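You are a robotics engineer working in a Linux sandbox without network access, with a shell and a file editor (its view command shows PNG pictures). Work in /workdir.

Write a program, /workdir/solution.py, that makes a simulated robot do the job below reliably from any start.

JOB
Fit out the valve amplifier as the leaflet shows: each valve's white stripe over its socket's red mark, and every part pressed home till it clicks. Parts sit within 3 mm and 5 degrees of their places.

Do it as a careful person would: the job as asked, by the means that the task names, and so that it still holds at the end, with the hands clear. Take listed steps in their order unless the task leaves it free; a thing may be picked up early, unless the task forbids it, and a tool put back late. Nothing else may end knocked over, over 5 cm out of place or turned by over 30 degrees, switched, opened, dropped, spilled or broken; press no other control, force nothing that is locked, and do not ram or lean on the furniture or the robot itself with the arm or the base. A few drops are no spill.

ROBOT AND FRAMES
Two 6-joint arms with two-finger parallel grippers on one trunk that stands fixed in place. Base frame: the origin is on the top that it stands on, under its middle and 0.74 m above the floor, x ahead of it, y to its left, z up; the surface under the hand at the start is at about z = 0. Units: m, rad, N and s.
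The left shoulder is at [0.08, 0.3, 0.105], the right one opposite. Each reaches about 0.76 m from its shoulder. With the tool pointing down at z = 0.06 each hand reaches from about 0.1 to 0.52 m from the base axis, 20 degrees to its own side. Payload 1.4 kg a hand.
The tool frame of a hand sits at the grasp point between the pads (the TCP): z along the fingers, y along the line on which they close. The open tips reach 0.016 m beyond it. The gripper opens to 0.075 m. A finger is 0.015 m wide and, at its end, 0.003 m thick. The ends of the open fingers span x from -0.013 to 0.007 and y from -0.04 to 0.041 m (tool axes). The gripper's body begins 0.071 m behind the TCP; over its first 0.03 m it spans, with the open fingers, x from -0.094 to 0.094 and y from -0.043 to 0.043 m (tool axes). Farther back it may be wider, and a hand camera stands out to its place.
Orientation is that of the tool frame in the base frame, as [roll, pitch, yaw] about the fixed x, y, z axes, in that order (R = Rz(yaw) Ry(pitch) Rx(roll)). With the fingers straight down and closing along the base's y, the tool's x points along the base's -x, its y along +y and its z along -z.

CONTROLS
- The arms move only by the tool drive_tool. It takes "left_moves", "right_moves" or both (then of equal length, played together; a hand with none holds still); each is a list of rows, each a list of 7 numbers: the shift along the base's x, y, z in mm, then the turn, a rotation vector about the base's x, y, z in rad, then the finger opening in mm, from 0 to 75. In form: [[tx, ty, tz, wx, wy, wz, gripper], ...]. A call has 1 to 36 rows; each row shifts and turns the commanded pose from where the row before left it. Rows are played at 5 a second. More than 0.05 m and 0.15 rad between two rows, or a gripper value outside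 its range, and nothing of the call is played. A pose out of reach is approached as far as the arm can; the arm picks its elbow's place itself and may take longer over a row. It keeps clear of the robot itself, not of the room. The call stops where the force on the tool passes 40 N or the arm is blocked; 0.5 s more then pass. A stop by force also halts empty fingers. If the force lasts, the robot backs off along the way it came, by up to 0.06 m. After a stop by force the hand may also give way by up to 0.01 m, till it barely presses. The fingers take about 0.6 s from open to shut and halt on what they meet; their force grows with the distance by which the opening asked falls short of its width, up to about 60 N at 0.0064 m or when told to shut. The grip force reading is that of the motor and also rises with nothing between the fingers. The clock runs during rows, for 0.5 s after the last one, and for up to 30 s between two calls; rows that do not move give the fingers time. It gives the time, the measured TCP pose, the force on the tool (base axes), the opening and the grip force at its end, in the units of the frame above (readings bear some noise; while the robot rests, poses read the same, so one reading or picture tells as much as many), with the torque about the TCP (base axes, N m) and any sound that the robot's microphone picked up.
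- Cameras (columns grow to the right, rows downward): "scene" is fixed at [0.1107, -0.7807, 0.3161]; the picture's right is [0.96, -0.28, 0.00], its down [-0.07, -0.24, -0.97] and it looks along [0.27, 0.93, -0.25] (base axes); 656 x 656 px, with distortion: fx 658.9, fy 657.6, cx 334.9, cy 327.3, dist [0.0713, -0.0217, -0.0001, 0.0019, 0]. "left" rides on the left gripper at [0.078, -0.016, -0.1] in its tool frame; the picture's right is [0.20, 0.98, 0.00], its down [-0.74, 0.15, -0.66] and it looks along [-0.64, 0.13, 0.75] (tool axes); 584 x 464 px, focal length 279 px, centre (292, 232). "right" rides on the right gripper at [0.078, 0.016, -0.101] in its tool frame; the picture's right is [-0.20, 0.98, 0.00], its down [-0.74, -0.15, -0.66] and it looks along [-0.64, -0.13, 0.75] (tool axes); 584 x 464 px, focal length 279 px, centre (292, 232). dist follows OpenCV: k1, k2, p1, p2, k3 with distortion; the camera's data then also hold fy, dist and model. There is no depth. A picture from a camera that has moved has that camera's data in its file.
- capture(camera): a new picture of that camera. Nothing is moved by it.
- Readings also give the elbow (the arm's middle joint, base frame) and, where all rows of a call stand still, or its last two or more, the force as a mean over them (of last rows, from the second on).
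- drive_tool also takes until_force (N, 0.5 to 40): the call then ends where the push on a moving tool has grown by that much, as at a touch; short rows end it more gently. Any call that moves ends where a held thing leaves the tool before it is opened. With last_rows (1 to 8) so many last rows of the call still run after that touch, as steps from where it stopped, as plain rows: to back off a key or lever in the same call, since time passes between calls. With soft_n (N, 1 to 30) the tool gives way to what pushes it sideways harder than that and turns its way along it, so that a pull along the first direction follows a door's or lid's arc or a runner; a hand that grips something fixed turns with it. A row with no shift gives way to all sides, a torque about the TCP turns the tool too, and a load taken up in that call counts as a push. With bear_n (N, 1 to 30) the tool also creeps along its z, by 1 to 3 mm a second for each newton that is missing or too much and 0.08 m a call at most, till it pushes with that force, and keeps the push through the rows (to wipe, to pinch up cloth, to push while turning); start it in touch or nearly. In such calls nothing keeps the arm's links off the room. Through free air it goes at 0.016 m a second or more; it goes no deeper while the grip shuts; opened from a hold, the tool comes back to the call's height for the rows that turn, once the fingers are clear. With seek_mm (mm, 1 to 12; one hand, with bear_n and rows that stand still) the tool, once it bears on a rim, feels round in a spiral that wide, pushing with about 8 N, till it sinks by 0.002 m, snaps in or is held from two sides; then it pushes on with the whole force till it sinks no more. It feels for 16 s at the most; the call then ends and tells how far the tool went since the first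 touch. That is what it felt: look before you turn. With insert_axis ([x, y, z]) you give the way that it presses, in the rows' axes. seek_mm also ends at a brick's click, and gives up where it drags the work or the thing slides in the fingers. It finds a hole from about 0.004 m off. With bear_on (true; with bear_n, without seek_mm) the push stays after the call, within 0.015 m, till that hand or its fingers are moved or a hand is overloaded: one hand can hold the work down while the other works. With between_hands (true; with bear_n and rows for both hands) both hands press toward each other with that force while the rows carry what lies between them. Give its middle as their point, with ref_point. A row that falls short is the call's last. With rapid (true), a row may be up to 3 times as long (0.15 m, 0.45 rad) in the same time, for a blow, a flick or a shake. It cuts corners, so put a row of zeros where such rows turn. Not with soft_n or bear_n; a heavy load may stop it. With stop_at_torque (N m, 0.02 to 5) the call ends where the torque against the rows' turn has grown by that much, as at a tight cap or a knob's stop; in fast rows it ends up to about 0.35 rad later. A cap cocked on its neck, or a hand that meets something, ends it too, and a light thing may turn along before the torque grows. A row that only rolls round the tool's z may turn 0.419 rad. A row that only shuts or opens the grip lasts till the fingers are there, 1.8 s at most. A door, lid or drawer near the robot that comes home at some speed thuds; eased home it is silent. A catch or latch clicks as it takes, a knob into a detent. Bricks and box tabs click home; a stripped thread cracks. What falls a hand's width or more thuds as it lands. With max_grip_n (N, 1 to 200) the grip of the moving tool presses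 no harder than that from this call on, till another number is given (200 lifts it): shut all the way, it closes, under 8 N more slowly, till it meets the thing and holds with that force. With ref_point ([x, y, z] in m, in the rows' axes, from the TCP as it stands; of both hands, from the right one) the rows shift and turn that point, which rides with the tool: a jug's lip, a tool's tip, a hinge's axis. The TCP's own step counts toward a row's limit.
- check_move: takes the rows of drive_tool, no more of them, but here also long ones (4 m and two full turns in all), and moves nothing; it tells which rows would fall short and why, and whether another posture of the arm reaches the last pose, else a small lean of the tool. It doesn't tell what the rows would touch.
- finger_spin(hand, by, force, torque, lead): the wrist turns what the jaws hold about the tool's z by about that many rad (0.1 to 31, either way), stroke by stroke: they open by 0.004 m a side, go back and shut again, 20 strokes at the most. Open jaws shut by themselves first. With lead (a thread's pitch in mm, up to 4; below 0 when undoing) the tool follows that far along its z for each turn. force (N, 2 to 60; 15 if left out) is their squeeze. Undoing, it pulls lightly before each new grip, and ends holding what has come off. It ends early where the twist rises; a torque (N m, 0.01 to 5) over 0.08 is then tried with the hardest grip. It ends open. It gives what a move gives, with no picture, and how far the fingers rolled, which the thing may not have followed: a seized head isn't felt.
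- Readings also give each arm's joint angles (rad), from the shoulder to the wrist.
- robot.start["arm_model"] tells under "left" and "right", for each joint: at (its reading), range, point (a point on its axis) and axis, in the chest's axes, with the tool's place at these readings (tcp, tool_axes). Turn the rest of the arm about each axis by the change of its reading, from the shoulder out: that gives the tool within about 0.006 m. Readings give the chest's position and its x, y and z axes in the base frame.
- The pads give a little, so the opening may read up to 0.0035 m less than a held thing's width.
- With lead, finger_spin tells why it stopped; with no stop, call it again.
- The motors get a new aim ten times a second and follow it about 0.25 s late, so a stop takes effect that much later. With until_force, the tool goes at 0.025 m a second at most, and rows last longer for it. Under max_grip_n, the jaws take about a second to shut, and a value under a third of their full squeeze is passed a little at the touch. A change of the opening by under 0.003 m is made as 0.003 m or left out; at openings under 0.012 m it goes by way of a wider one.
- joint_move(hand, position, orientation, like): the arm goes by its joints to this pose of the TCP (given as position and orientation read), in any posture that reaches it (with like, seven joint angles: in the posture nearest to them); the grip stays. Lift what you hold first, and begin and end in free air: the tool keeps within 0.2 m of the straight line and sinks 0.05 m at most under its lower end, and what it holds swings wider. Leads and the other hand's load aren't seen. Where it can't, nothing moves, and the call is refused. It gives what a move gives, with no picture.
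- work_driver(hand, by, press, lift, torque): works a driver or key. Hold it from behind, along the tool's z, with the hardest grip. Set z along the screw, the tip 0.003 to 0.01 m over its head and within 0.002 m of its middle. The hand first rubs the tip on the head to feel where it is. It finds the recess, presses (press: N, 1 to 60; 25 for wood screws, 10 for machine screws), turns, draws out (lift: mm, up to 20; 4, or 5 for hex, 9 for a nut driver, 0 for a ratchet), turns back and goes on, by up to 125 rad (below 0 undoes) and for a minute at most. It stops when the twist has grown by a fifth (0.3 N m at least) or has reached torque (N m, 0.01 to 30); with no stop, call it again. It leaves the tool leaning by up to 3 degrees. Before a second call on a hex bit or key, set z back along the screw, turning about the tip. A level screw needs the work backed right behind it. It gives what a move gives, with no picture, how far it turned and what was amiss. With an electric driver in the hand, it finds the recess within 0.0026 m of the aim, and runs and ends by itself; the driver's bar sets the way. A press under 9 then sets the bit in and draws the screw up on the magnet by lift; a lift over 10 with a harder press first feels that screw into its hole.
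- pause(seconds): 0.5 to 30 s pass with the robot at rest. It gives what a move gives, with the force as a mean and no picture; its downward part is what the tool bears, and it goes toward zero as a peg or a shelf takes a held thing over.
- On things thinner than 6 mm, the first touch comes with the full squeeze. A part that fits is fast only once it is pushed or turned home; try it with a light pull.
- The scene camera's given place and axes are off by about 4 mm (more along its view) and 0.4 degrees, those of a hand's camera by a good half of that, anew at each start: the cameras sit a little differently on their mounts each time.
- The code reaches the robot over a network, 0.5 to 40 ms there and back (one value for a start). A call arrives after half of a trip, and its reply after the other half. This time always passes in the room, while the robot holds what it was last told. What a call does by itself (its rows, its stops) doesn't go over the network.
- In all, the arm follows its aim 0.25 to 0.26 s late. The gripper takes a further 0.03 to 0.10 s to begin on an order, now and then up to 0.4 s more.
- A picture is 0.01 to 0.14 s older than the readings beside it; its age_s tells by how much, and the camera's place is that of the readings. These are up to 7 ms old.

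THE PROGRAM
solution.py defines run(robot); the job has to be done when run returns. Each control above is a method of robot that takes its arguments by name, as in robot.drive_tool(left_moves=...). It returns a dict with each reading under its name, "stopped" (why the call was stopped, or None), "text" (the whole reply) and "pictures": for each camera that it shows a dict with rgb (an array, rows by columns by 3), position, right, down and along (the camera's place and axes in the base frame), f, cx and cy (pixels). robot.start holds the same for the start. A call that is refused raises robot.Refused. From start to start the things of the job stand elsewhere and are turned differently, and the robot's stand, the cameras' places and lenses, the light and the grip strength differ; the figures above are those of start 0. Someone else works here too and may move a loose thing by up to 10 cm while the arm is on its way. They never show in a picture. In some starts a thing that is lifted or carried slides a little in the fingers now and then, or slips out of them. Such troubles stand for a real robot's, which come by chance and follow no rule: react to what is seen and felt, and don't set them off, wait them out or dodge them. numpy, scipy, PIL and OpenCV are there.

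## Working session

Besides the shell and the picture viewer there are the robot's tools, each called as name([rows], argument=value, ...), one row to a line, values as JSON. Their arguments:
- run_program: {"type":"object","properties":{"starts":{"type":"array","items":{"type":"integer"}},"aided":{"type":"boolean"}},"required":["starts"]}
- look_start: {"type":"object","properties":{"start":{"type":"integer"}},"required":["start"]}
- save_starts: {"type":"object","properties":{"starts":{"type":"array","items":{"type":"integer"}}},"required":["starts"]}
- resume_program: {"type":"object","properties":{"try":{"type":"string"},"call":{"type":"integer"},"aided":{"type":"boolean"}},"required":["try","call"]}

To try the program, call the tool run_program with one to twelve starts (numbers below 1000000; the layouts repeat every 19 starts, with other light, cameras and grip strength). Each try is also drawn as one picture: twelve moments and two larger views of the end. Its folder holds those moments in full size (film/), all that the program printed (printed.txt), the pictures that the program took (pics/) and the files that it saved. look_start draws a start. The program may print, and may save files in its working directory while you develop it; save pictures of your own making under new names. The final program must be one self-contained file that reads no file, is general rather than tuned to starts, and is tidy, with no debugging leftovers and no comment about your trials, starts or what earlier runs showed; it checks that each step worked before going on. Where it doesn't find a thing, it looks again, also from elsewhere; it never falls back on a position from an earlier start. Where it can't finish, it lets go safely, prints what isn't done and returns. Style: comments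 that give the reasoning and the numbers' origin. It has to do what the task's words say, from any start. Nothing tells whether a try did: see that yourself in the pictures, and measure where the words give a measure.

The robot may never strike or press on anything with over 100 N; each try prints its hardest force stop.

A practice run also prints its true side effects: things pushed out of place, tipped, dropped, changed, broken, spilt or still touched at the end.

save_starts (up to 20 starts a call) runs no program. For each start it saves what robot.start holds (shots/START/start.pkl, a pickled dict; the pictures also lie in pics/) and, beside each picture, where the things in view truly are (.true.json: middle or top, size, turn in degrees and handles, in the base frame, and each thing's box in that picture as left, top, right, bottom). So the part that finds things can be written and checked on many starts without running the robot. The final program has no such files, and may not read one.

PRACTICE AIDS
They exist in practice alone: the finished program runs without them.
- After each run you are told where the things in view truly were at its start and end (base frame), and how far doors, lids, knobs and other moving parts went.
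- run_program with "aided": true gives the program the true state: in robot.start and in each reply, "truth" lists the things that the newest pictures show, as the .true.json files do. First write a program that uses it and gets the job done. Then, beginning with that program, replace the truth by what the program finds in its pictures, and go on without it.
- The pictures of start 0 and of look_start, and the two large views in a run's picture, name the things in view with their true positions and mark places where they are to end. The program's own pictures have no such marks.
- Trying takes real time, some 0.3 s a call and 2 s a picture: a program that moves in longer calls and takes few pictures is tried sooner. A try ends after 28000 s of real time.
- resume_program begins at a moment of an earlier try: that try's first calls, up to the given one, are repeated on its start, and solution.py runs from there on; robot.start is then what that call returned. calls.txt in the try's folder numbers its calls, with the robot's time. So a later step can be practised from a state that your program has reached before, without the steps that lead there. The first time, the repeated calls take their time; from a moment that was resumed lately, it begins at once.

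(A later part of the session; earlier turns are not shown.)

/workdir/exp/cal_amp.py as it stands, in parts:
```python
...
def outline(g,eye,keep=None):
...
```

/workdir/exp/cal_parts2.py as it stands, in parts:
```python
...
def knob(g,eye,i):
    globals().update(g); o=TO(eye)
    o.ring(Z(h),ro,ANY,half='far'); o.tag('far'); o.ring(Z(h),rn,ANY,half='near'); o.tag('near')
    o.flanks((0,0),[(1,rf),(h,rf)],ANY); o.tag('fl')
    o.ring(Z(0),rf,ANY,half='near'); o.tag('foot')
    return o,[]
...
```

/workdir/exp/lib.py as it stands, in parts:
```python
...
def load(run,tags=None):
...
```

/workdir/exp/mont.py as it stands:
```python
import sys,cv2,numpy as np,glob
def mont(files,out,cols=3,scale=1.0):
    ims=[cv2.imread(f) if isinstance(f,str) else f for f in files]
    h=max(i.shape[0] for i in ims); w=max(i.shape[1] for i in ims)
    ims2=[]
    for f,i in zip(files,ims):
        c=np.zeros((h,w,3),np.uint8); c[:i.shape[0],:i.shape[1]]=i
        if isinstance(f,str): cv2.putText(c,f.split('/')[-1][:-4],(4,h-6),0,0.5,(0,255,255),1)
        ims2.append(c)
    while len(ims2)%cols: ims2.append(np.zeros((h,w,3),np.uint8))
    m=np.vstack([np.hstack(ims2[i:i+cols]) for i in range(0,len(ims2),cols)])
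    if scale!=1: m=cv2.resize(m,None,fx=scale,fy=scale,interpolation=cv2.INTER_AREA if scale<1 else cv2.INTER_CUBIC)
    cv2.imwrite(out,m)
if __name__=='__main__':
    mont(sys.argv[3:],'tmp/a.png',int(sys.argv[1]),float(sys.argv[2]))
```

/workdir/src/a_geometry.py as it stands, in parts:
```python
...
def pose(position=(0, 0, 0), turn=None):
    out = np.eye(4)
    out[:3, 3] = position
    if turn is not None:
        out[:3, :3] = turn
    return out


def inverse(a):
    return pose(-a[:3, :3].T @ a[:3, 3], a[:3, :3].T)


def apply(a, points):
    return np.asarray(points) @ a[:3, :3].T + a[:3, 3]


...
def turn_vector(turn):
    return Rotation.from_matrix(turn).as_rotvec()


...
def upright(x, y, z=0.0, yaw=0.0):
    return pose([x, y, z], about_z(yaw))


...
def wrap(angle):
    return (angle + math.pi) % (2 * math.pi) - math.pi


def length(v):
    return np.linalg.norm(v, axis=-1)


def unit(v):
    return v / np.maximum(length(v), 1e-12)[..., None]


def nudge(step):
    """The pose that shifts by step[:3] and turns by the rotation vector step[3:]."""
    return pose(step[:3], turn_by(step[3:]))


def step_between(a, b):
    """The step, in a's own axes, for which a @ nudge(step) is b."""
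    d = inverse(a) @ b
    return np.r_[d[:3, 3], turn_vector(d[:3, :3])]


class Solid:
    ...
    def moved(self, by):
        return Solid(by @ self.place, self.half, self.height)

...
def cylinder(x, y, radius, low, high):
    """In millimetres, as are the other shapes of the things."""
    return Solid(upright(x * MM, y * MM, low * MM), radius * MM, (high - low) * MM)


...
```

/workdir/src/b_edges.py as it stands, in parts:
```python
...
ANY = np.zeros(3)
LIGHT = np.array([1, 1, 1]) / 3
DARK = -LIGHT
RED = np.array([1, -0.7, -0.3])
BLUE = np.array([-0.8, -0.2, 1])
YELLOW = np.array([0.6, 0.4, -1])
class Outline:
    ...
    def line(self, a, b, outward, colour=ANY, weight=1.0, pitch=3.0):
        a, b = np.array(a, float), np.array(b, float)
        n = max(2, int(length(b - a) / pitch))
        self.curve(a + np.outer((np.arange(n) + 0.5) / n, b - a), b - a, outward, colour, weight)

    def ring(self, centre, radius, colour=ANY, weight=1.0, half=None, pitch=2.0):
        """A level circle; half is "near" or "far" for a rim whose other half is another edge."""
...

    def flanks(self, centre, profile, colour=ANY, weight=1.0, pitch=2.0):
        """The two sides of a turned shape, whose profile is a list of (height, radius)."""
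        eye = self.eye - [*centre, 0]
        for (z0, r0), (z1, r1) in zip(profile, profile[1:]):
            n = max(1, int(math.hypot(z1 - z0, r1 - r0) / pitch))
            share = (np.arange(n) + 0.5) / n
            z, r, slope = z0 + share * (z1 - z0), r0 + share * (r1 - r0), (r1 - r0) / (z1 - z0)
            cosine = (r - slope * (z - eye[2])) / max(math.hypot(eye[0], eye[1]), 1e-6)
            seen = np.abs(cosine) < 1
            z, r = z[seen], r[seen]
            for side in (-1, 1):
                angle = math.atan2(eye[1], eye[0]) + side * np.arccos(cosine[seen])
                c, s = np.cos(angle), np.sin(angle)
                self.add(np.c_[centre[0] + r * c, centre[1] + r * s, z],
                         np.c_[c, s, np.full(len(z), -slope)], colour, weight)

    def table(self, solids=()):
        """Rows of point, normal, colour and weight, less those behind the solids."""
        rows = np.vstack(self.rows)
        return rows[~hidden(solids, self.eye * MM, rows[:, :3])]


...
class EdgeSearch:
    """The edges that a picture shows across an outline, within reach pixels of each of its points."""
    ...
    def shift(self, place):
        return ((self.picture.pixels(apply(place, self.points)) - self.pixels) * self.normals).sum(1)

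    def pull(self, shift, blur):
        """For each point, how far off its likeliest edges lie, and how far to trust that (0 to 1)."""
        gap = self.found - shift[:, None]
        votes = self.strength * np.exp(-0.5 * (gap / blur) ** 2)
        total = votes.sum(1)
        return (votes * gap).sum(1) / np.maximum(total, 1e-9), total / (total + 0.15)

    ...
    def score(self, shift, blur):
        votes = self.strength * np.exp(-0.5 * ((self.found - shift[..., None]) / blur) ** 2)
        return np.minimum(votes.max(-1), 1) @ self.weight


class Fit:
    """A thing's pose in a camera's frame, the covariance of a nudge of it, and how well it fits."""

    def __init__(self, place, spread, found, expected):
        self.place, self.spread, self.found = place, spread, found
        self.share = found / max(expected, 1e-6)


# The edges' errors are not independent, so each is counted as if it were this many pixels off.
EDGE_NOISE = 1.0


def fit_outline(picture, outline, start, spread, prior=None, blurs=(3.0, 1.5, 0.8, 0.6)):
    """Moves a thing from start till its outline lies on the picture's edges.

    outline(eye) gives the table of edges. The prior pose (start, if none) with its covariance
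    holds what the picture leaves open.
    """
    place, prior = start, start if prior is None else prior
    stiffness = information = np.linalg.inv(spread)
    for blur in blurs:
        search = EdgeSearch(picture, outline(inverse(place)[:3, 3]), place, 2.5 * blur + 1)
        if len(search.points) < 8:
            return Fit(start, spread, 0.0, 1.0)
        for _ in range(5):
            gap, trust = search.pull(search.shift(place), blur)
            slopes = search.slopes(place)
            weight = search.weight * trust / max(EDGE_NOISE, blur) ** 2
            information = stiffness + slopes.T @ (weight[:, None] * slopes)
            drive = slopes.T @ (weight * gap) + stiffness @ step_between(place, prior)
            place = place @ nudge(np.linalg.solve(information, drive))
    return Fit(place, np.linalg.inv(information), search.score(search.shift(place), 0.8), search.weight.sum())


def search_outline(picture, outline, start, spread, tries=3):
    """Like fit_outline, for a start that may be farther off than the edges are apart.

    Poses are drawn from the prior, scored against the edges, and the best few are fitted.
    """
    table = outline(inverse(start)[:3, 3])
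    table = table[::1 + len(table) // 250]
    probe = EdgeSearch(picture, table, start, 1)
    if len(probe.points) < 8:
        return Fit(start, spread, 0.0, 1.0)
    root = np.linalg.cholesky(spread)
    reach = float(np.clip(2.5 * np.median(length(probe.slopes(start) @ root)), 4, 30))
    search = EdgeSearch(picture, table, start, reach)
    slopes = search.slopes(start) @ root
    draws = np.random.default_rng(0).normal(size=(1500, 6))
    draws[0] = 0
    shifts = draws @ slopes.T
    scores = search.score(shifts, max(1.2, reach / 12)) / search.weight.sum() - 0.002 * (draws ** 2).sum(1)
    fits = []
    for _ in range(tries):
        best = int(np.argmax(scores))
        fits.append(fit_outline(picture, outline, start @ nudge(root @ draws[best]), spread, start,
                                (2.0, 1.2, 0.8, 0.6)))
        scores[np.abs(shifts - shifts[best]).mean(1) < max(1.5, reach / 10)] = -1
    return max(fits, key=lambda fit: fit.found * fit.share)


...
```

View /workdir/tmp/a.png

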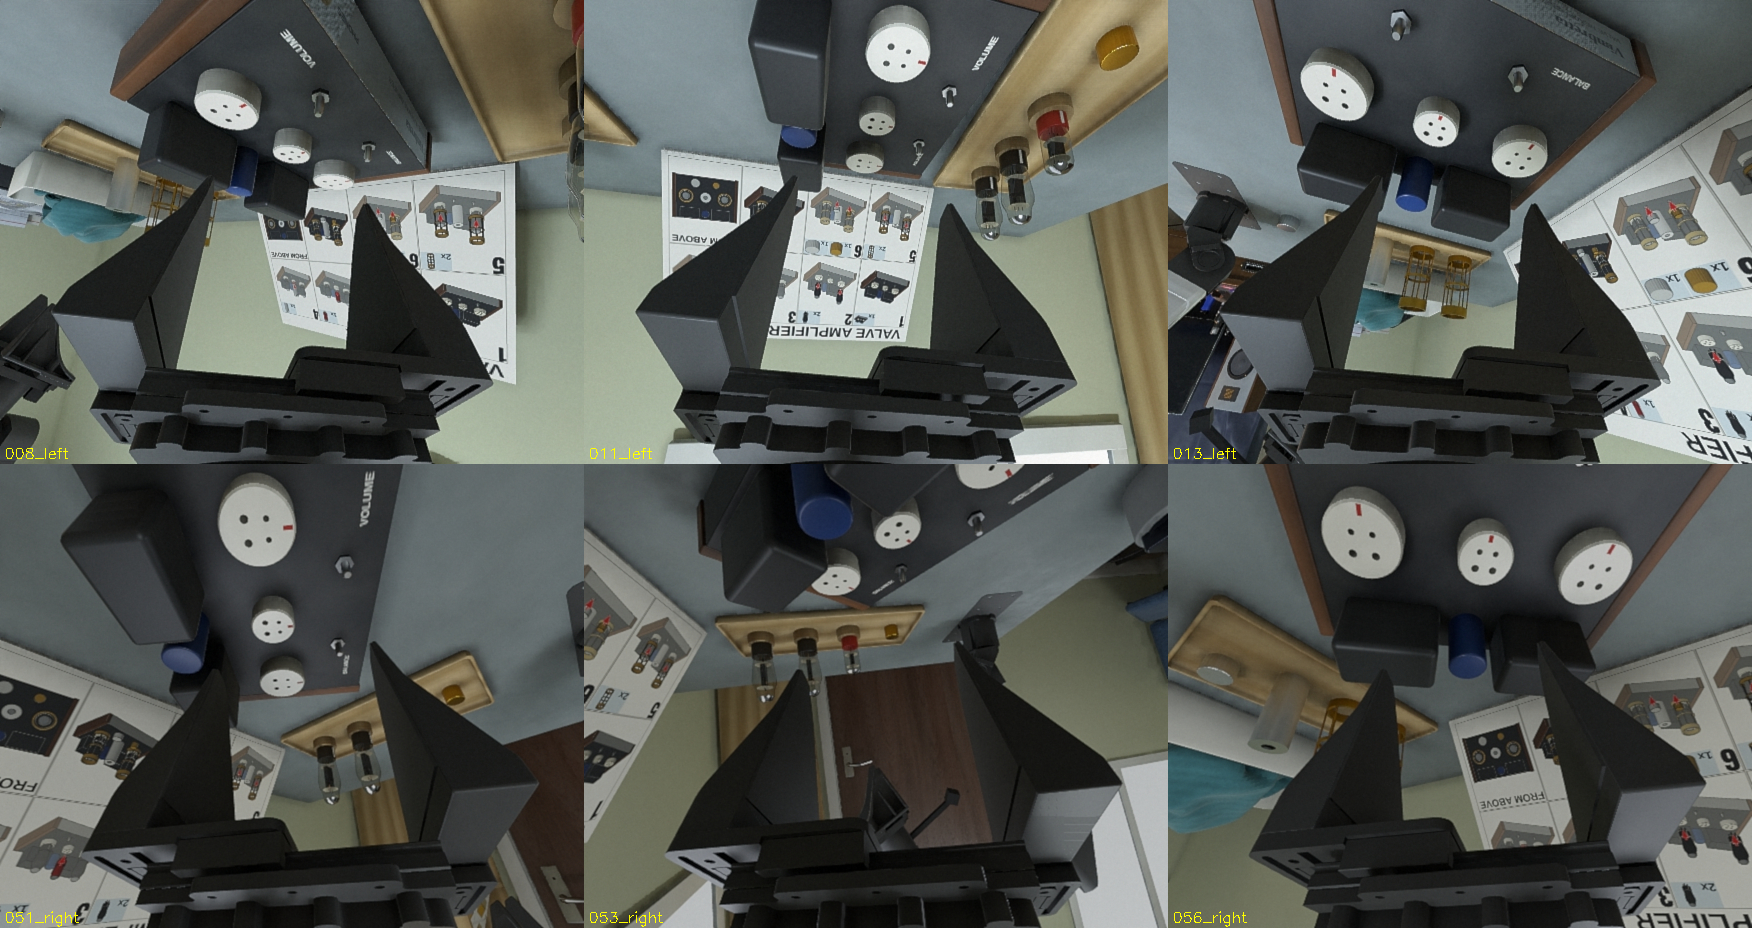

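View /workdir/tmp/b.png

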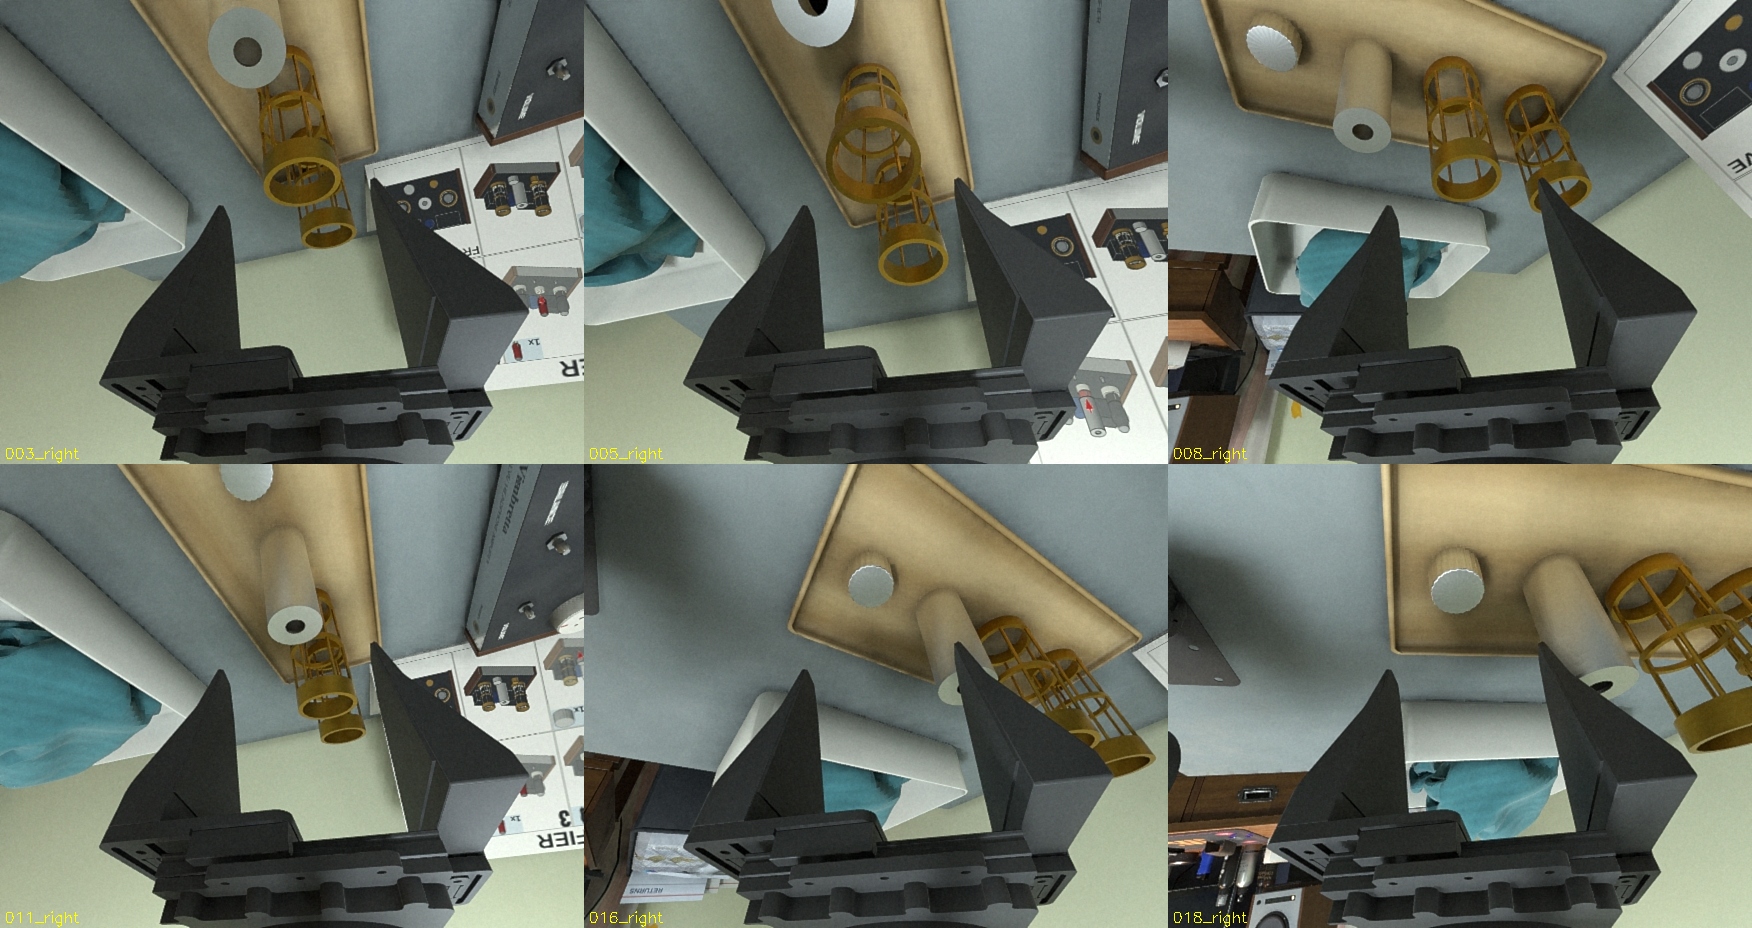

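```bash
cd /workdir; python3 - <<'EOF'
import re
s=open('src/b_edges.py').read()
old=s[s.index('class Fit:'):s.index('def search_outline')]
new='''class Fit:
    """A thing's pose in a camera's frame and what the edges alone tell of a nudge of it.

    found is the weight of the outline that lies on edges, share its part of all that is in view.
    """

    def __init__(self, place, information=None, drive=None, found=0.0, expected=1.0):
        self.place, self.information, self.drive = place, information, drive
        self.found, self.share = found, found / expected


# The edges' errors are not independent, so each is counted as if it were this many pixels off.
EDGE_NOISE = 1.0


def fit_outline(picture, outline, start, spread, prior=None, blurs=(3.0, 1.5, 0.8, 0.6)):
    """Moves a thing from start till its outline lies on the picture's edges.

    outline(eye) gives the table of edges. The prior pose (start, if none) with its covariance
    holds what the picture leaves open.
    """
    place, prior = start, start if prior is None else prior
    stiffness = np.linalg.inv(spread)
    for blur in blurs:
        search = EdgeSearch(picture, outline(inverse(place)[:3, 3]), place, 2.5 * blur + 1)
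        if len(search.points) < 8:
            return Fit(start)
        for _ in range(5):
            gap, trust = search.pull(search.shift(place), blur)
            slopes = search.slopes(place)
            weight = search.weight * trust / max(EDGE_NOISE, blur) ** 2
            information, drive = slopes.T @ (weight[:, None] * slopes), slopes.T @ (weight * gap)
            step = np.linalg.solve(information + stiffness, drive + stiffness @ step_between(place, prior))
            place = place @ nudge(step)
    return Fit(place, information, drive - information @ step,
               search.score(search.shift(place), 0.8), search.weight.sum())


'''
s=s.replace(old,new).replace("return Fit(start, spread, 0.0, 1.0)","return Fit(start)")
open('src/b_edges.py','w').write(s)
EOF
cat > src/d_things.py <<'EOF'


# ---------------------------------------------------------------- the things
# Sizes are in millimetres, measured by fitting these outlines to hand-camera pictures from many
# sides. A thing's origin is the middle of its foot; a valve's is the underside of its base.

def level(z):
    return np.array([0.0, 0.0, z])


class Amplifier:
    """Its x runs from the balance to the volume shaft; the red marks face its -y."""

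    name = "amplifier"
    DECK, SOCKET_TOP, TRANSFORMER_TOP = 47.5, 63.5, 95.5
    SOCKET_Y, SHAFT_X, SHAFT_Y, SHAFT_TOP = -4.0, 36.0, -56.0, 62.5
    # x, radius, thin holes (x, y), thick holes (x, y), the mark's middle and half length
    SOCKETS = [(-68.0, 20.9, (5.4, -5.54), (6.19, 6.06), -17.4, 2.5),
               (0.0, 15.86, (4.59, -4.7), (5.26, 5.16), -13.3, 1.5),
               (68.0, 20.9, (5.4, -5.54), (6.19, 6.06), -17.4, 2.5)]

    def __init__(self):
        deck = self.DECK
        self.solids = [box(0, 0, 114, 82, 1, deck - 1), cylinder(0, 60, 13.3, deck, 88.7)]
        self.solids += [cylinder(x, self.SOCKET_Y, radius - 0.6, deck, self.SOCKET_TOP)
                        for x, radius, *_ in self.SOCKETS]
        self.solids += [box(side * 55, 60.2, 31.7, 18.9, deck, self.TRANSFORMER_TOP) for side in (-1, 1)]
        self.cores = self.solids

    def draw(self, out):
        deck, top, eye, y = self.DECK, self.SOCKET_TOP, out.eye, self.SOCKET_Y
        for x, radius, thin, thick, mark, half in self.SOCKETS:
            out.ring(np.array([x, y, top]), radius - 0.42, LIGHT, half="far")
            out.ring(np.array([x, y, deck]), radius, LIGHT, half="near")
            out.flanks((x, y), [(deck, radius), (top - 1, radius)], LIGHT)
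            for side in (-1, 1):
                out.ring(np.array([x + side * thin[0], y + thin[1], top]), 1.43, DARK, 0.6)
                out.ring(np.array([x + side * thick[0], y + thick[1], top]), 1.93, DARK, 0.6)
                out.line([x + side * 1.16, y + mark - half, top], [x + side * 1.16, y + mark + half, top],
                         [side, 0, 0], DARK, pitch=1.5)
        for side in (-1, 1):
            # The wooden cheeks, the shafts, and those top edges of a transformer that face away.
            out.line([side * 103.16, -80, 46.87], [side * 103.16, 80, 46.87], [-side, 0, 0], RED)
            if side * eye[0] < 114.39:
                out.line([side * 114.39, -80, 46.87], [side * 114.39, 80, 46.87], [side, 0, 0], RED)
            out.ring(np.array([side * self.SHAFT_X, self.SHAFT_Y, self.SHAFT_TOP]), 2.13, ANY, 0.5)
            z = self.TRANSFORMER_TOP
            for edge, way in ((41.3, -1), (79.1, 1)):
                if way * (eye[1] - edge) < 0:
                    out.line([side * 27, edge, z], [side * 83, edge, z], [0, way, 0], DARK)
            for edge, way in ((23.3, -1), (86.8, 1)):
                if way * (side * eye[0] - edge) < 0:
                    out.line([side * edge, 46, z], [side * edge, 75, z], [side * way, 0, 0], DARK)
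        out.line([-100, -82.89, deck], [100, -82.89, deck], [0, -1, 0], DARK)
        if eye[1] < 82.27:
            out.line([-100, 82.27, deck], [100, 82.27, deck], [0, 1, 0], DARK)
        # The blue capacitor and the two printed words.
        out.ring(np.array([0, 60, 88.7]), 13.57, BLUE, half="far")
        out.ring(np.array([0, 60, deck]), 13.57, BLUE, half="near")
        out.flanks((0, 60), [(deck, 13.57), (88.7, 13.57)], BLUE)
        for left, right in ((-80.36, -54.0), (58.15, 83.79)):
            out.line([left, -68.0, deck], [right, -68.0, deck], [0, -1, 0], LIGHT)
            out.line([left, -63.6, deck], [right, -63.6, deck], [0, 1, 0], LIGHT)
            out.line([left, -67, deck], [left, -64.6, deck], [-1, 0, 0], LIGHT)
            out.line([right, -67, deck], [right, -64.6, deck], [1, 0, 0], LIGHT)


class Valve:
    """The white stripe is on the base's -y side."""

    PINS = 14.0

    def __init__(self, name, colour, radius, base, discs, disc_radius, glass, dome):
        self.name, self.colour, self.radius, self.base = name, colour, radius, base
        self.discs, self.disc_radius, self.glass, self.dome = discs, disc_radius, glass, dome
        self.height = dome[-1][0]
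        self.widest = max(radius, max(r for _, r in glass))
        self.solids = [cylinder(0, 0, self.widest, 0, self.height), cylinder(0, 0, 10, -self.PINS, 0)]
        self.cores = [cylinder(0, 0, radius - 1, 0, base - 1), cylinder(0, 0, 6, *discs),
                      cylinder(0, 0, dome[0][1] - 2, dome[0][0] + 1, dome[0][0] + 4)]
        self.cores += [cylinder(0, 0, disc_radius - 0.5, z - 2, z - 0.2) for z in discs]

    def draw(self, out):
        radius, base = self.radius, self.base
        out.flanks((0, 0), [(0.5, radius), (base - 0.5, radius)], self.colour)
        out.ring(level(0), radius - 0.25, self.colour, half="near")
        out.ring(level(base), radius + 0.2, self.colour, half="far")
        for z in self.discs:
            out.ring(level(z), self.disc_radius, LIGHT, half="near")
        out.ring(level(self.dome[0][0]), self.dome[0][1], ANY, half="near")
        out.flanks((0, 0), self.dome)
        out.flanks((0, 0), self.glass, DARK, 0.5)
        if -out.eye[1] > radius + 0.3 * abs(out.eye[0]):
            y = -radius - 0.4
            for side in (-1, 1):
                out.line([side * 1.69, y, 1.5], [side * 1.69, y, base - 0.6], [side, 0, 0], LIGHT, pitch=1.5)


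class Guard:
    """A brass cage: three rings on six rods."""

    name, height, widest = "guard", 116.0, 24.7
    RINGS = [(0, 11.3, 24.7, 21.2), (56.1, 59.7, 24.7, 21.2), (100.5, 116, 24.4, 21.1)]
    solids, cores = [cylinder(0, 0, widest, 0, height)], []

    def draw(self, out):
        for low, high, outer, inner in self.RINGS:
            out.flanks((0, 0), [(low, outer), (high, outer)], YELLOW)
            if out.eye[2] > high:
                out.ring(level(high), outer, YELLOW, half="far")
                out.ring(level(low), outer, YELLOW, half="near")
                out.bore(low, high, inner, -YELLOW)
        out.ring(level(self.height), 21.1, ANY, 0.5, half="far")
        out.ring(level(self.height), 24.4, ANY, 0.5, half="near")
        for rod in range(6):
            centre = 23.54 * math.cos(rod * 60 * DEG), 23.54 * math.sin(rod * 60 * DEG)
            for below, above in zip(self.RINGS, self.RINGS[1:]):
                out.flanks(centre, [(below[1] + 2, 1.28), (above[0] - 2, 1.28)], YELLOW, pitch=5)


class Drum:
    """A plain upright cylinder: the can, which has a hole in its top, or a knob."""

    def __init__(self, name, radius, height, colour=ANY, hole=0.0):
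        self.name, self.widest, self.height, self.colour, self.hole = name, radius, height, colour, hole
        self.solids = [cylinder(0, 0, radius, 0, height)]
        self.cores = [cylinder(0, 0, radius - 0.7, 0, height - 0.2)]

    def draw(self, out):
        radius, top = self.widest, level(self.height)
        out.ring(top, radius, self.colour, half="far")
        out.ring(top, radius, ANY, half="near")
        out.flanks((0, 0), [(1, radius), (self.height, radius)], self.colour)
        out.ring(level(0), radius, self.colour, 0.5, half="near")
        if self.hole:
            out.ring(top, self.hole, DARK)


AMPLIFIER = Amplifier()
LARGE_VALVE = Valve("large valve", DARK, 15.64, 21.05, (32.8, 70.42), 11.79,
                    [(23, 14.28), (45, 16.98), (57, 18.21), (66, 17.78), (76, 13.5), (86.16, 12.4)],
                    [(86.16, 12.11), (89, 9.74), (92, 3.2), (93, 0.1)])
SMALL_VALVE = Valve("small valve", RED, 13.55, 16.03, (28.69, 49.23), 10.3,
                    [(18, 12.5), (54, 12.5), (59.31, 11.7)], [(59.31, 11.43), (61, 8.5), (63, 4.5), (64, 0.1)])
GUARD = Guard()
CAN = Drum("shield can", 18.05, 86.0, hole=6.54)
BRASS_KNOB = Drum("brass knob", 12.0, 20.0, YELLOW)
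SILVER_KNOB = Drum("silver knob", 15.5, 20.0)
EOF
python3 - <<'EOF'
s=open('/workdir/src/b_edges.py').read()
s=s.replace('''    def flanks(self, centre''','''    def bore(self, low, high, radius, colour):
        """The outline of what is seen through an upright tube about the origin, from above."""
        for z, other, half in ((low, high, "far"), (high, low, "near")):
            self.ring(np.array([0.0, 0.0, z]), radius, colour, half=half)
            rim = self.rows[-1][:, :3] / MM
            passes = self.eye + (rim - self.eye) * (other - self.eye[2]) / (z - self.eye[2])
            self.rows[-1] = self.rows[-1][length(passes[:, :2]) < radius]

    def flanks(self, centre''')
open('/workdir/src/b_edges.py','w').write(s)
EOF
cat > src/e_belief.py <<'EOF'


# ---------------------------------------------------------------- what is believed
# One Kalman filter holds the errors of both arms and the poses of all things, so that every
# picture also calibrates the arm that took it.

class Unknown:
    """A pose, or six angles, that the belief estimates; a step of it has six numbers."""

    def __init__(self, value, first):
        self.value, self.span = value, slice(first, first + 6)

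    def after(self, step):
        return self.value @ nudge(step) if self.value.ndim == 2 else self.value + step


class Belief:
    def __init__(self):
        self.unknowns, self.spread = [], np.zeros((0, 0))

    def add(self, value, spread):
        unknown = Unknown(value, len(self.spread))
        self.unknowns.append(unknown)
        self.spread = np.pad(self.spread, (0, 6))
        self.reset(unknown, value, spread)
        return unknown

    def reset(self, unknown, value, spread):
        self.fade(unknown, 0.0, spread)
        unknown.value = value

    def fade(self, unknown, keep, spread):
        """Keeps only a share of what is known of the unknown; spread is that of knowing nothing."""
        self.spread[unknown.span] *= keep
        self.spread[:, unknown.span] *= keep
        self.loosen(unknown, (1 - keep ** 2) * spread)

    def loosen(self, unknown, spread):
        self.spread[unknown.span, unknown.span] += spread

    def slopes(self, measure, unknowns):
        """How a nudge of the pose measure() grows with the steps of all unknowns."""
        middle, out = measure(), np.zeros((6, len(self.spread)))
        for unknown in unknowns:
            kept = unknown.value
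            for i, step in enumerate(1e-5 * np.eye(6)):
                unknown.value = unknown.after(step)
                out[:, unknown.span.start + i] = step_between(middle, measure()) / 1e-5
                unknown.value = kept
        return out

    def spread_in(self, measure, unknowns):
        slopes = self.slopes(measure, unknowns)
        return slopes @ self.spread @ slopes.T

    def learn(self, measure, unknowns, fit, noise):
        """Takes in a fit of the pose measure(); noise is the error that its edges have in common."""
        soften = np.linalg.inv(np.eye(6) + fit.information @ noise)
        information, drive = soften @ fit.information, soften @ fit.drive
        before = [unknown.value for unknown in self.unknowns]
        step = np.zeros(len(self.spread))
        for _ in range(2):
            slopes = self.slopes(measure, unknowns)
            gain = self.spread @ slopes.T @ np.linalg.inv(np.eye(6) + information @ slopes @ self.spread @ slopes.T)
            step = gain @ (drive + information @ (step_between(measure(), fit.place) + slopes @ step))
            for unknown, value in zip(self.unknowns, before):
                unknown.value = value
                unknown.value = unknown.after(step[unknown.span])
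        self.spread = self.spread - gain @ information @ slopes @ self.spread
        self.spread = (self.spread + self.spread.T) / 2


class Thing:
    """One thing of the job. Its pose is kept relative to what bears it: a hand, the amplifier, or
    (with no bearer) the table."""

    def __init__(self, belief, kind, place, spread):
        self.kind, self.bearer, self.own = kind, None, belief.add(place, spread)

    def place(self):
        return self.own.value if self.bearer is None else self.bearer.place() @ self.own.value

    def unknowns(self):
        return [self.own] + (self.bearer.unknowns() if self.bearer else [])

    def solids(self):
        place = self.place()
        return [solid.moved(place) for solid in self.kind.solids]
EOF
cat > src/f_chain.py <<'EOF'


# ---------------------------------------------------------------- an arm's joints

class Chain:
    """Kinematics from the robot's arm model. All methods take stacks of joint angles or poses."""

    def __init__(self, start, side):
        model = start["arm_model"][side]
        chest = pose(start["chest position"], np.array(start["chest axes"]).T)
        self.real = [i for i, axis in enumerate(model["axis"]) if any(axis)]
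        self.rest, self.range = (np.array(model[key])[self.real] for key in ("at", "range"))
        self.points = apply(chest, np.array(model["point"])[self.real])
        self.axes = unit(np.array(model["axis"])[self.real] @ chest[:3, :3].T)
        self.rest_tool = chest @ pose(model["tcp"], Rotation.from_matrix(np.array(model["tool_axes"]).T).as_matrix())
        self.cross = np.cross(np.eye(3), self.axes[:, None])

    def links(self, joints):
        """How each link has moved since the rest posture."""
        angle = (joints - self.rest)[..., None, None]
        out = np.zeros(joints.shape + (4, 4))
        out[..., :3, :3] = np.eye(3) + np.sin(angle) * self.cross + (1 - np.cos(angle)) * (self.cross @ self.cross)
        out[..., :3, 3] = self.points - (out[..., :3, :3] @ self.points[..., None])[..., 0]
        out[..., 3, 3] = 1
        for i in range(1, 6):
            out[..., i, :, :] = out[..., i - 1, :, :] @ out[..., i, :, :]
        return out

    def tool(self, joints):
        return self.links(joints)[..., 5, :, :] @ self.rest_tool

    def slack(self, joints):
        """The least angle that is left to a joint's end."""
        return np.minimum(joints - self.range[:, 0], self.range[:, 1] - joints).min(-1)

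    def solve(self, goals, seeds=None):
        """Joint angles for the tool poses, and whether each was met. The elbow stays up."""
        goals = np.reshape(goals, (-1, 4, 4))
        joints = np.tile(self.rest, (len(goals), 1))
        if seeds is None:
            out = goals[:, :2, 3] - self.points[0, :2]
            rest = self.rest_tool[:2, 3] - self.points[0, :2]
            joints[:, 0] += self.axes[0, 2] * wrap(np.arctan2(out[:, 1], out[:, 0]) - math.atan2(rest[1], rest[0]))
        else:
            joints[:] = seeds
        busy = np.arange(len(goals))
        for _ in range(25):
            links = self.links(joints[busy])
            tool = links[:, 5] @ self.rest_tool
            # A turn counts as the way that it makes at a lever of 0.2 m.
            miss = np.c_[goals[busy, :3, 3] - tool[:, :3, 3],
                         0.2 * turn_vector(goals[busy, :3, :3] @ tool[:, :3, :3].transpose(0, 2, 1))]
            axes = (links[..., :3, :3] @ self.axes[..., None])[..., 0]
            points = (links[..., :3, :3] @ self.points[..., None])[..., 0] + links[..., :3, 3]
            slopes = np.concatenate([np.cross(axes, tool[:, None, :3, 3] - points), 0.2 * axes], -1)
            step = np.linalg.solve(slopes @ slopes.transpose(0, 2, 1) + 1e-5 * np.eye(6), slopes @ miss[..., None])[..., 0]
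            step /= np.maximum(1, np.abs(step).max(1) / 0.5)[:, None]
            joints[busy] = np.clip(joints[busy] + step, self.range[:, 0] - 0.2, self.range[:, 1] + 0.2)
            busy = busy[length(miss) > 0.02 * MM]
            if not len(busy):
                break
        met = np.ones(len(goals), bool)
        met[busy] = False
        return joints, met


def tool_turn(heading, tilt):
    """The tool's axes when it leans by tilt from straight down toward heading, jaws level.

    With a tilt above zero the hand's camera is on the low side.
    """
    angles = np.stack(np.broadcast_arrays(-np.asarray(tilt), heading), -1)
    return Rotation.from_euler("yz", angles).as_matrix() @ np.diag([-1.0, 1.0, -1.0])


def poses(positions, turns):
    positions = np.asarray(positions)
    out = np.zeros(np.broadcast_shapes(positions.shape[:-1], turns.shape[:-2]) + (4, 4))
    out[..., :3, :3], out[..., :3, 3], out[..., 3, 3] = turns, positions, 1
    return out
EOF
cat > exp/t2.py <<'EOF'
from lib import *
import json,time
def truth(n):
    T={}
    for f in glob.glob(f'/workdir/shots/{n}/pics/*.true.json'):
        for t in json.load(open(f))['things']:
            if 'size' in t: T[(t['name'],tuple(t['centre']))]=t
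    return list(T.values())
if __name__=='__main__':
  for n in range(19):
    st=pickle.load(open(f'shots/{n}/start.pkl','rb')); T=truth(n)
    amp=[t for t in T if t['name']=='valve amplifier'][0]; A=upright(*amp['centre'][:2],0,amp['yaw']*DEG)
    ch=Chain(st,'right')
    az,th=[a.ravel() for a in np.meshgrid(np.arange(-90,150,5)*DEG,np.arange(0,91,5)*DEG)]
    out=[]
    for x in (-68,68):
        p=apply(A,[x*MM,-0.004,0]); ok=np.ones(len(az),bool)
        for z in (0.155,0.28):
            q,met=ch.solve(poses(p+[0,0,z],tool_turn(az,th))); ok&=met&(ch.slack(q)>0.06)
        out.append('r=%.2f th %s az %s'%(length(p[:2]-[0.06,-0.3]),np.rint(np.array([th[ok].min(),th[ok].max()])/DEG) if ok.any() else None,np.rint(np.array([az[ok].min(),az[ok].max()])/DEG) if ok.any() else None))
    k=[t['centre'] for t in T if t['name']=='volume knob']
    print(n,amp['centre'][:2],amp['yaw'],out,k,[t['centre'][:2] for t in T if t['name']=='guard tray'],[t['centre'][:2] for t in T if t['name']=='washing basket'])
EOF
time python3 exp/t2.py
```

```text
0 [0.295, 0.037] -40.0 ['r=0.42 th [35. 90.] az [  0. 130.]', 'r=0.41 th [35. 90.] az [-20. 110.]'] [[0.182, -0.258, 0.01]] [[0.411, -0.273]] [[0.375, -0.528]]
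1 [0.246, 0.15] -90.0 ['r=0.55 th [55. 90.] az [  5. 135.]', 'r=0.42 th [35. 90.] az [  0. 130.]'] [[-0.036, -0.147, 0.01]] [[0.29, -0.17]] [[0.275, -0.428]]
2 [0.286, -0.014] 10.0 ['r=0.31 th [30. 90.] az [  0. 115.]', 'r=0.42 th [35. 90.] az [-20. 110.]'] [[0.268, -0.369, 0.01]] [[0.361, -0.233]] [[0.375, -0.528]]
3 [0.391, 0.152] 80.0 ['r=0.50 th [45. 90.] az [-15. 115.]', 'r=0.62 th [65. 90.] az [  0. 115.]'] [[0.237, -0.204, 0.014]] [[0.353, -0.175]] [[0.375, -0.428]]
4 [0.347, 0.035] -180.0 ['r=0.49 th [45. 90.] az [-20. 110.]', 'r=0.40 th [35. 90.] az [ -5. 120.]'] [[0.231, -0.33, 0.01]] [[0.363, -0.216]] [[0.375, -0.528]]
5 [0.328, 0.073] -179.0 ['r=0.51 th [45. 90.] az [-20. 115.]', 'r=0.43 th [35. 90.] az [  0. 125.]'] [[0.161, -0.301, 0.01]] [[0.374, -0.287]] [[0.375, -0.528]]
6 [0.375, 0.122] -119.0 ['r=0.59 th [60. 90.] az [-10. 120.]', 'r=0.46 th [40. 90.] az [-10. 115.]'] [[0.116, -0.16, 0.01]] [[0.37, -0.145]] [[0.375, -0.428]]
7 [0.32, 0.173] -102.0 ['r=0.60 th [65. 90.] az [  0. 130.]', 'r=0.47 th [40. 90.] az [ -5. 125.]'] [[0.129, -0.158, 0.01]] [[0.37, -0.145]] [[0.375, -0.428]]
8 [0.317, 0.012] -164.0 ['r=0.46 th [40. 90.] az [-20. 110.]', 'r=0.35 th [30. 90.] az [ -5. 120.]'] [[0.226, -0.357, 0.01]] [[0.355, -0.256]] [[0.375, -0.528]]
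9 [0.374, 0.005] 8.0 ['r=0.38 th [30. 90.] az [-10. 110.]', 'r=0.49 th [45. 90.] az [-25. 105.]'] [[0.251, -0.255, 0.014]] [[0.361, -0.246]] [[0.375, -0.528]]
10 [0.325, 0.083] -45.0 ['r=0.48 th [40. 90.] az [  0. 130.]', 'r=0.45 th [40. 90.] az [-20. 110.]'] [[0.245, -0.142, 0.014]] [[0.37, -0.145]] [[0.375, -0.428]]
11 [0.284, -0.011] -130.0 ['r=0.43 th [35. 90.] az [-10. 115.]', 'r=0.30 th [30. 90.] az [  0. 110.]'] [[0.263, -0.32, 0.014]] [[0.37, -0.284]] [[0.375, -0.528]]
12 [0.281, 0.202] 178.0 ['r=0.58 th [60. 90.] az [ -5. 125.]', 'r=0.53 th [50. 90.] az [ 10. 140.]'] [[0.117, -0.145, 0.01]] [[0.416, -0.181]] [[0.375, -0.428]]
13 [0.275, -0.009] -150.0 ['r=0.43 th [35. 90.] az [-15. 115.]', 'r=0.30 th [30. 90.] az [  5. 115.]'] [[0.244, -0.346, 0.014]] [[0.367, -0.317]] [[0.375, -0.578]]
14 [0.31, 0.006] 71.0 ['r=0.33 th [30. 90.] az [-15. 105.]', 'r=0.46 th [40. 90.] az [-10. 120.]'] [[0.196, -0.292, 0.01]] [[0.398, -0.276]] [[0.375, -0.528]]
15 [0.302, 0.128] 142.0 ['r=0.49 th [45. 90.] az [-15. 120.]', 'r=0.51 th [45. 90.] az [  0. 135.]'] [[0.21, -0.176, 0.01]] [[0.414, -0.184]] [[0.375, -0.428]]
16 [0.348, 0.042] -34.0 ['r=0.44 th [35. 90.] az [ -5. 125.]', 'r=0.46 th [40. 90.] az [-25. 105.]'] [[0.251, -0.271, 0.014]] [[0.35, -0.21]] [[0.375, -0.528]]
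17 [0.351, -0.015] -2.0 ['r=0.36 th [30. 90.] az [-10. 115.]', 'r=0.45 th [40. 90.] az [-25. 105.]'] [[0.217, -0.364, 0.01]] [[0.368, -0.237]] [[0.375, -0.528]]
18 [0.342, 0.068] -121.0 ['r=0.53 th [50. 90.] az [-10. 120.]', 'r=0.40 th [35. 90.] az [-10. 115.]'] [[0.245, -0.307, 0.014]] [[0.37, -0.289]] [[0.375, -0.528]]
real	0m5.193s
user	0m5.058s
sys	0m0.161s
```

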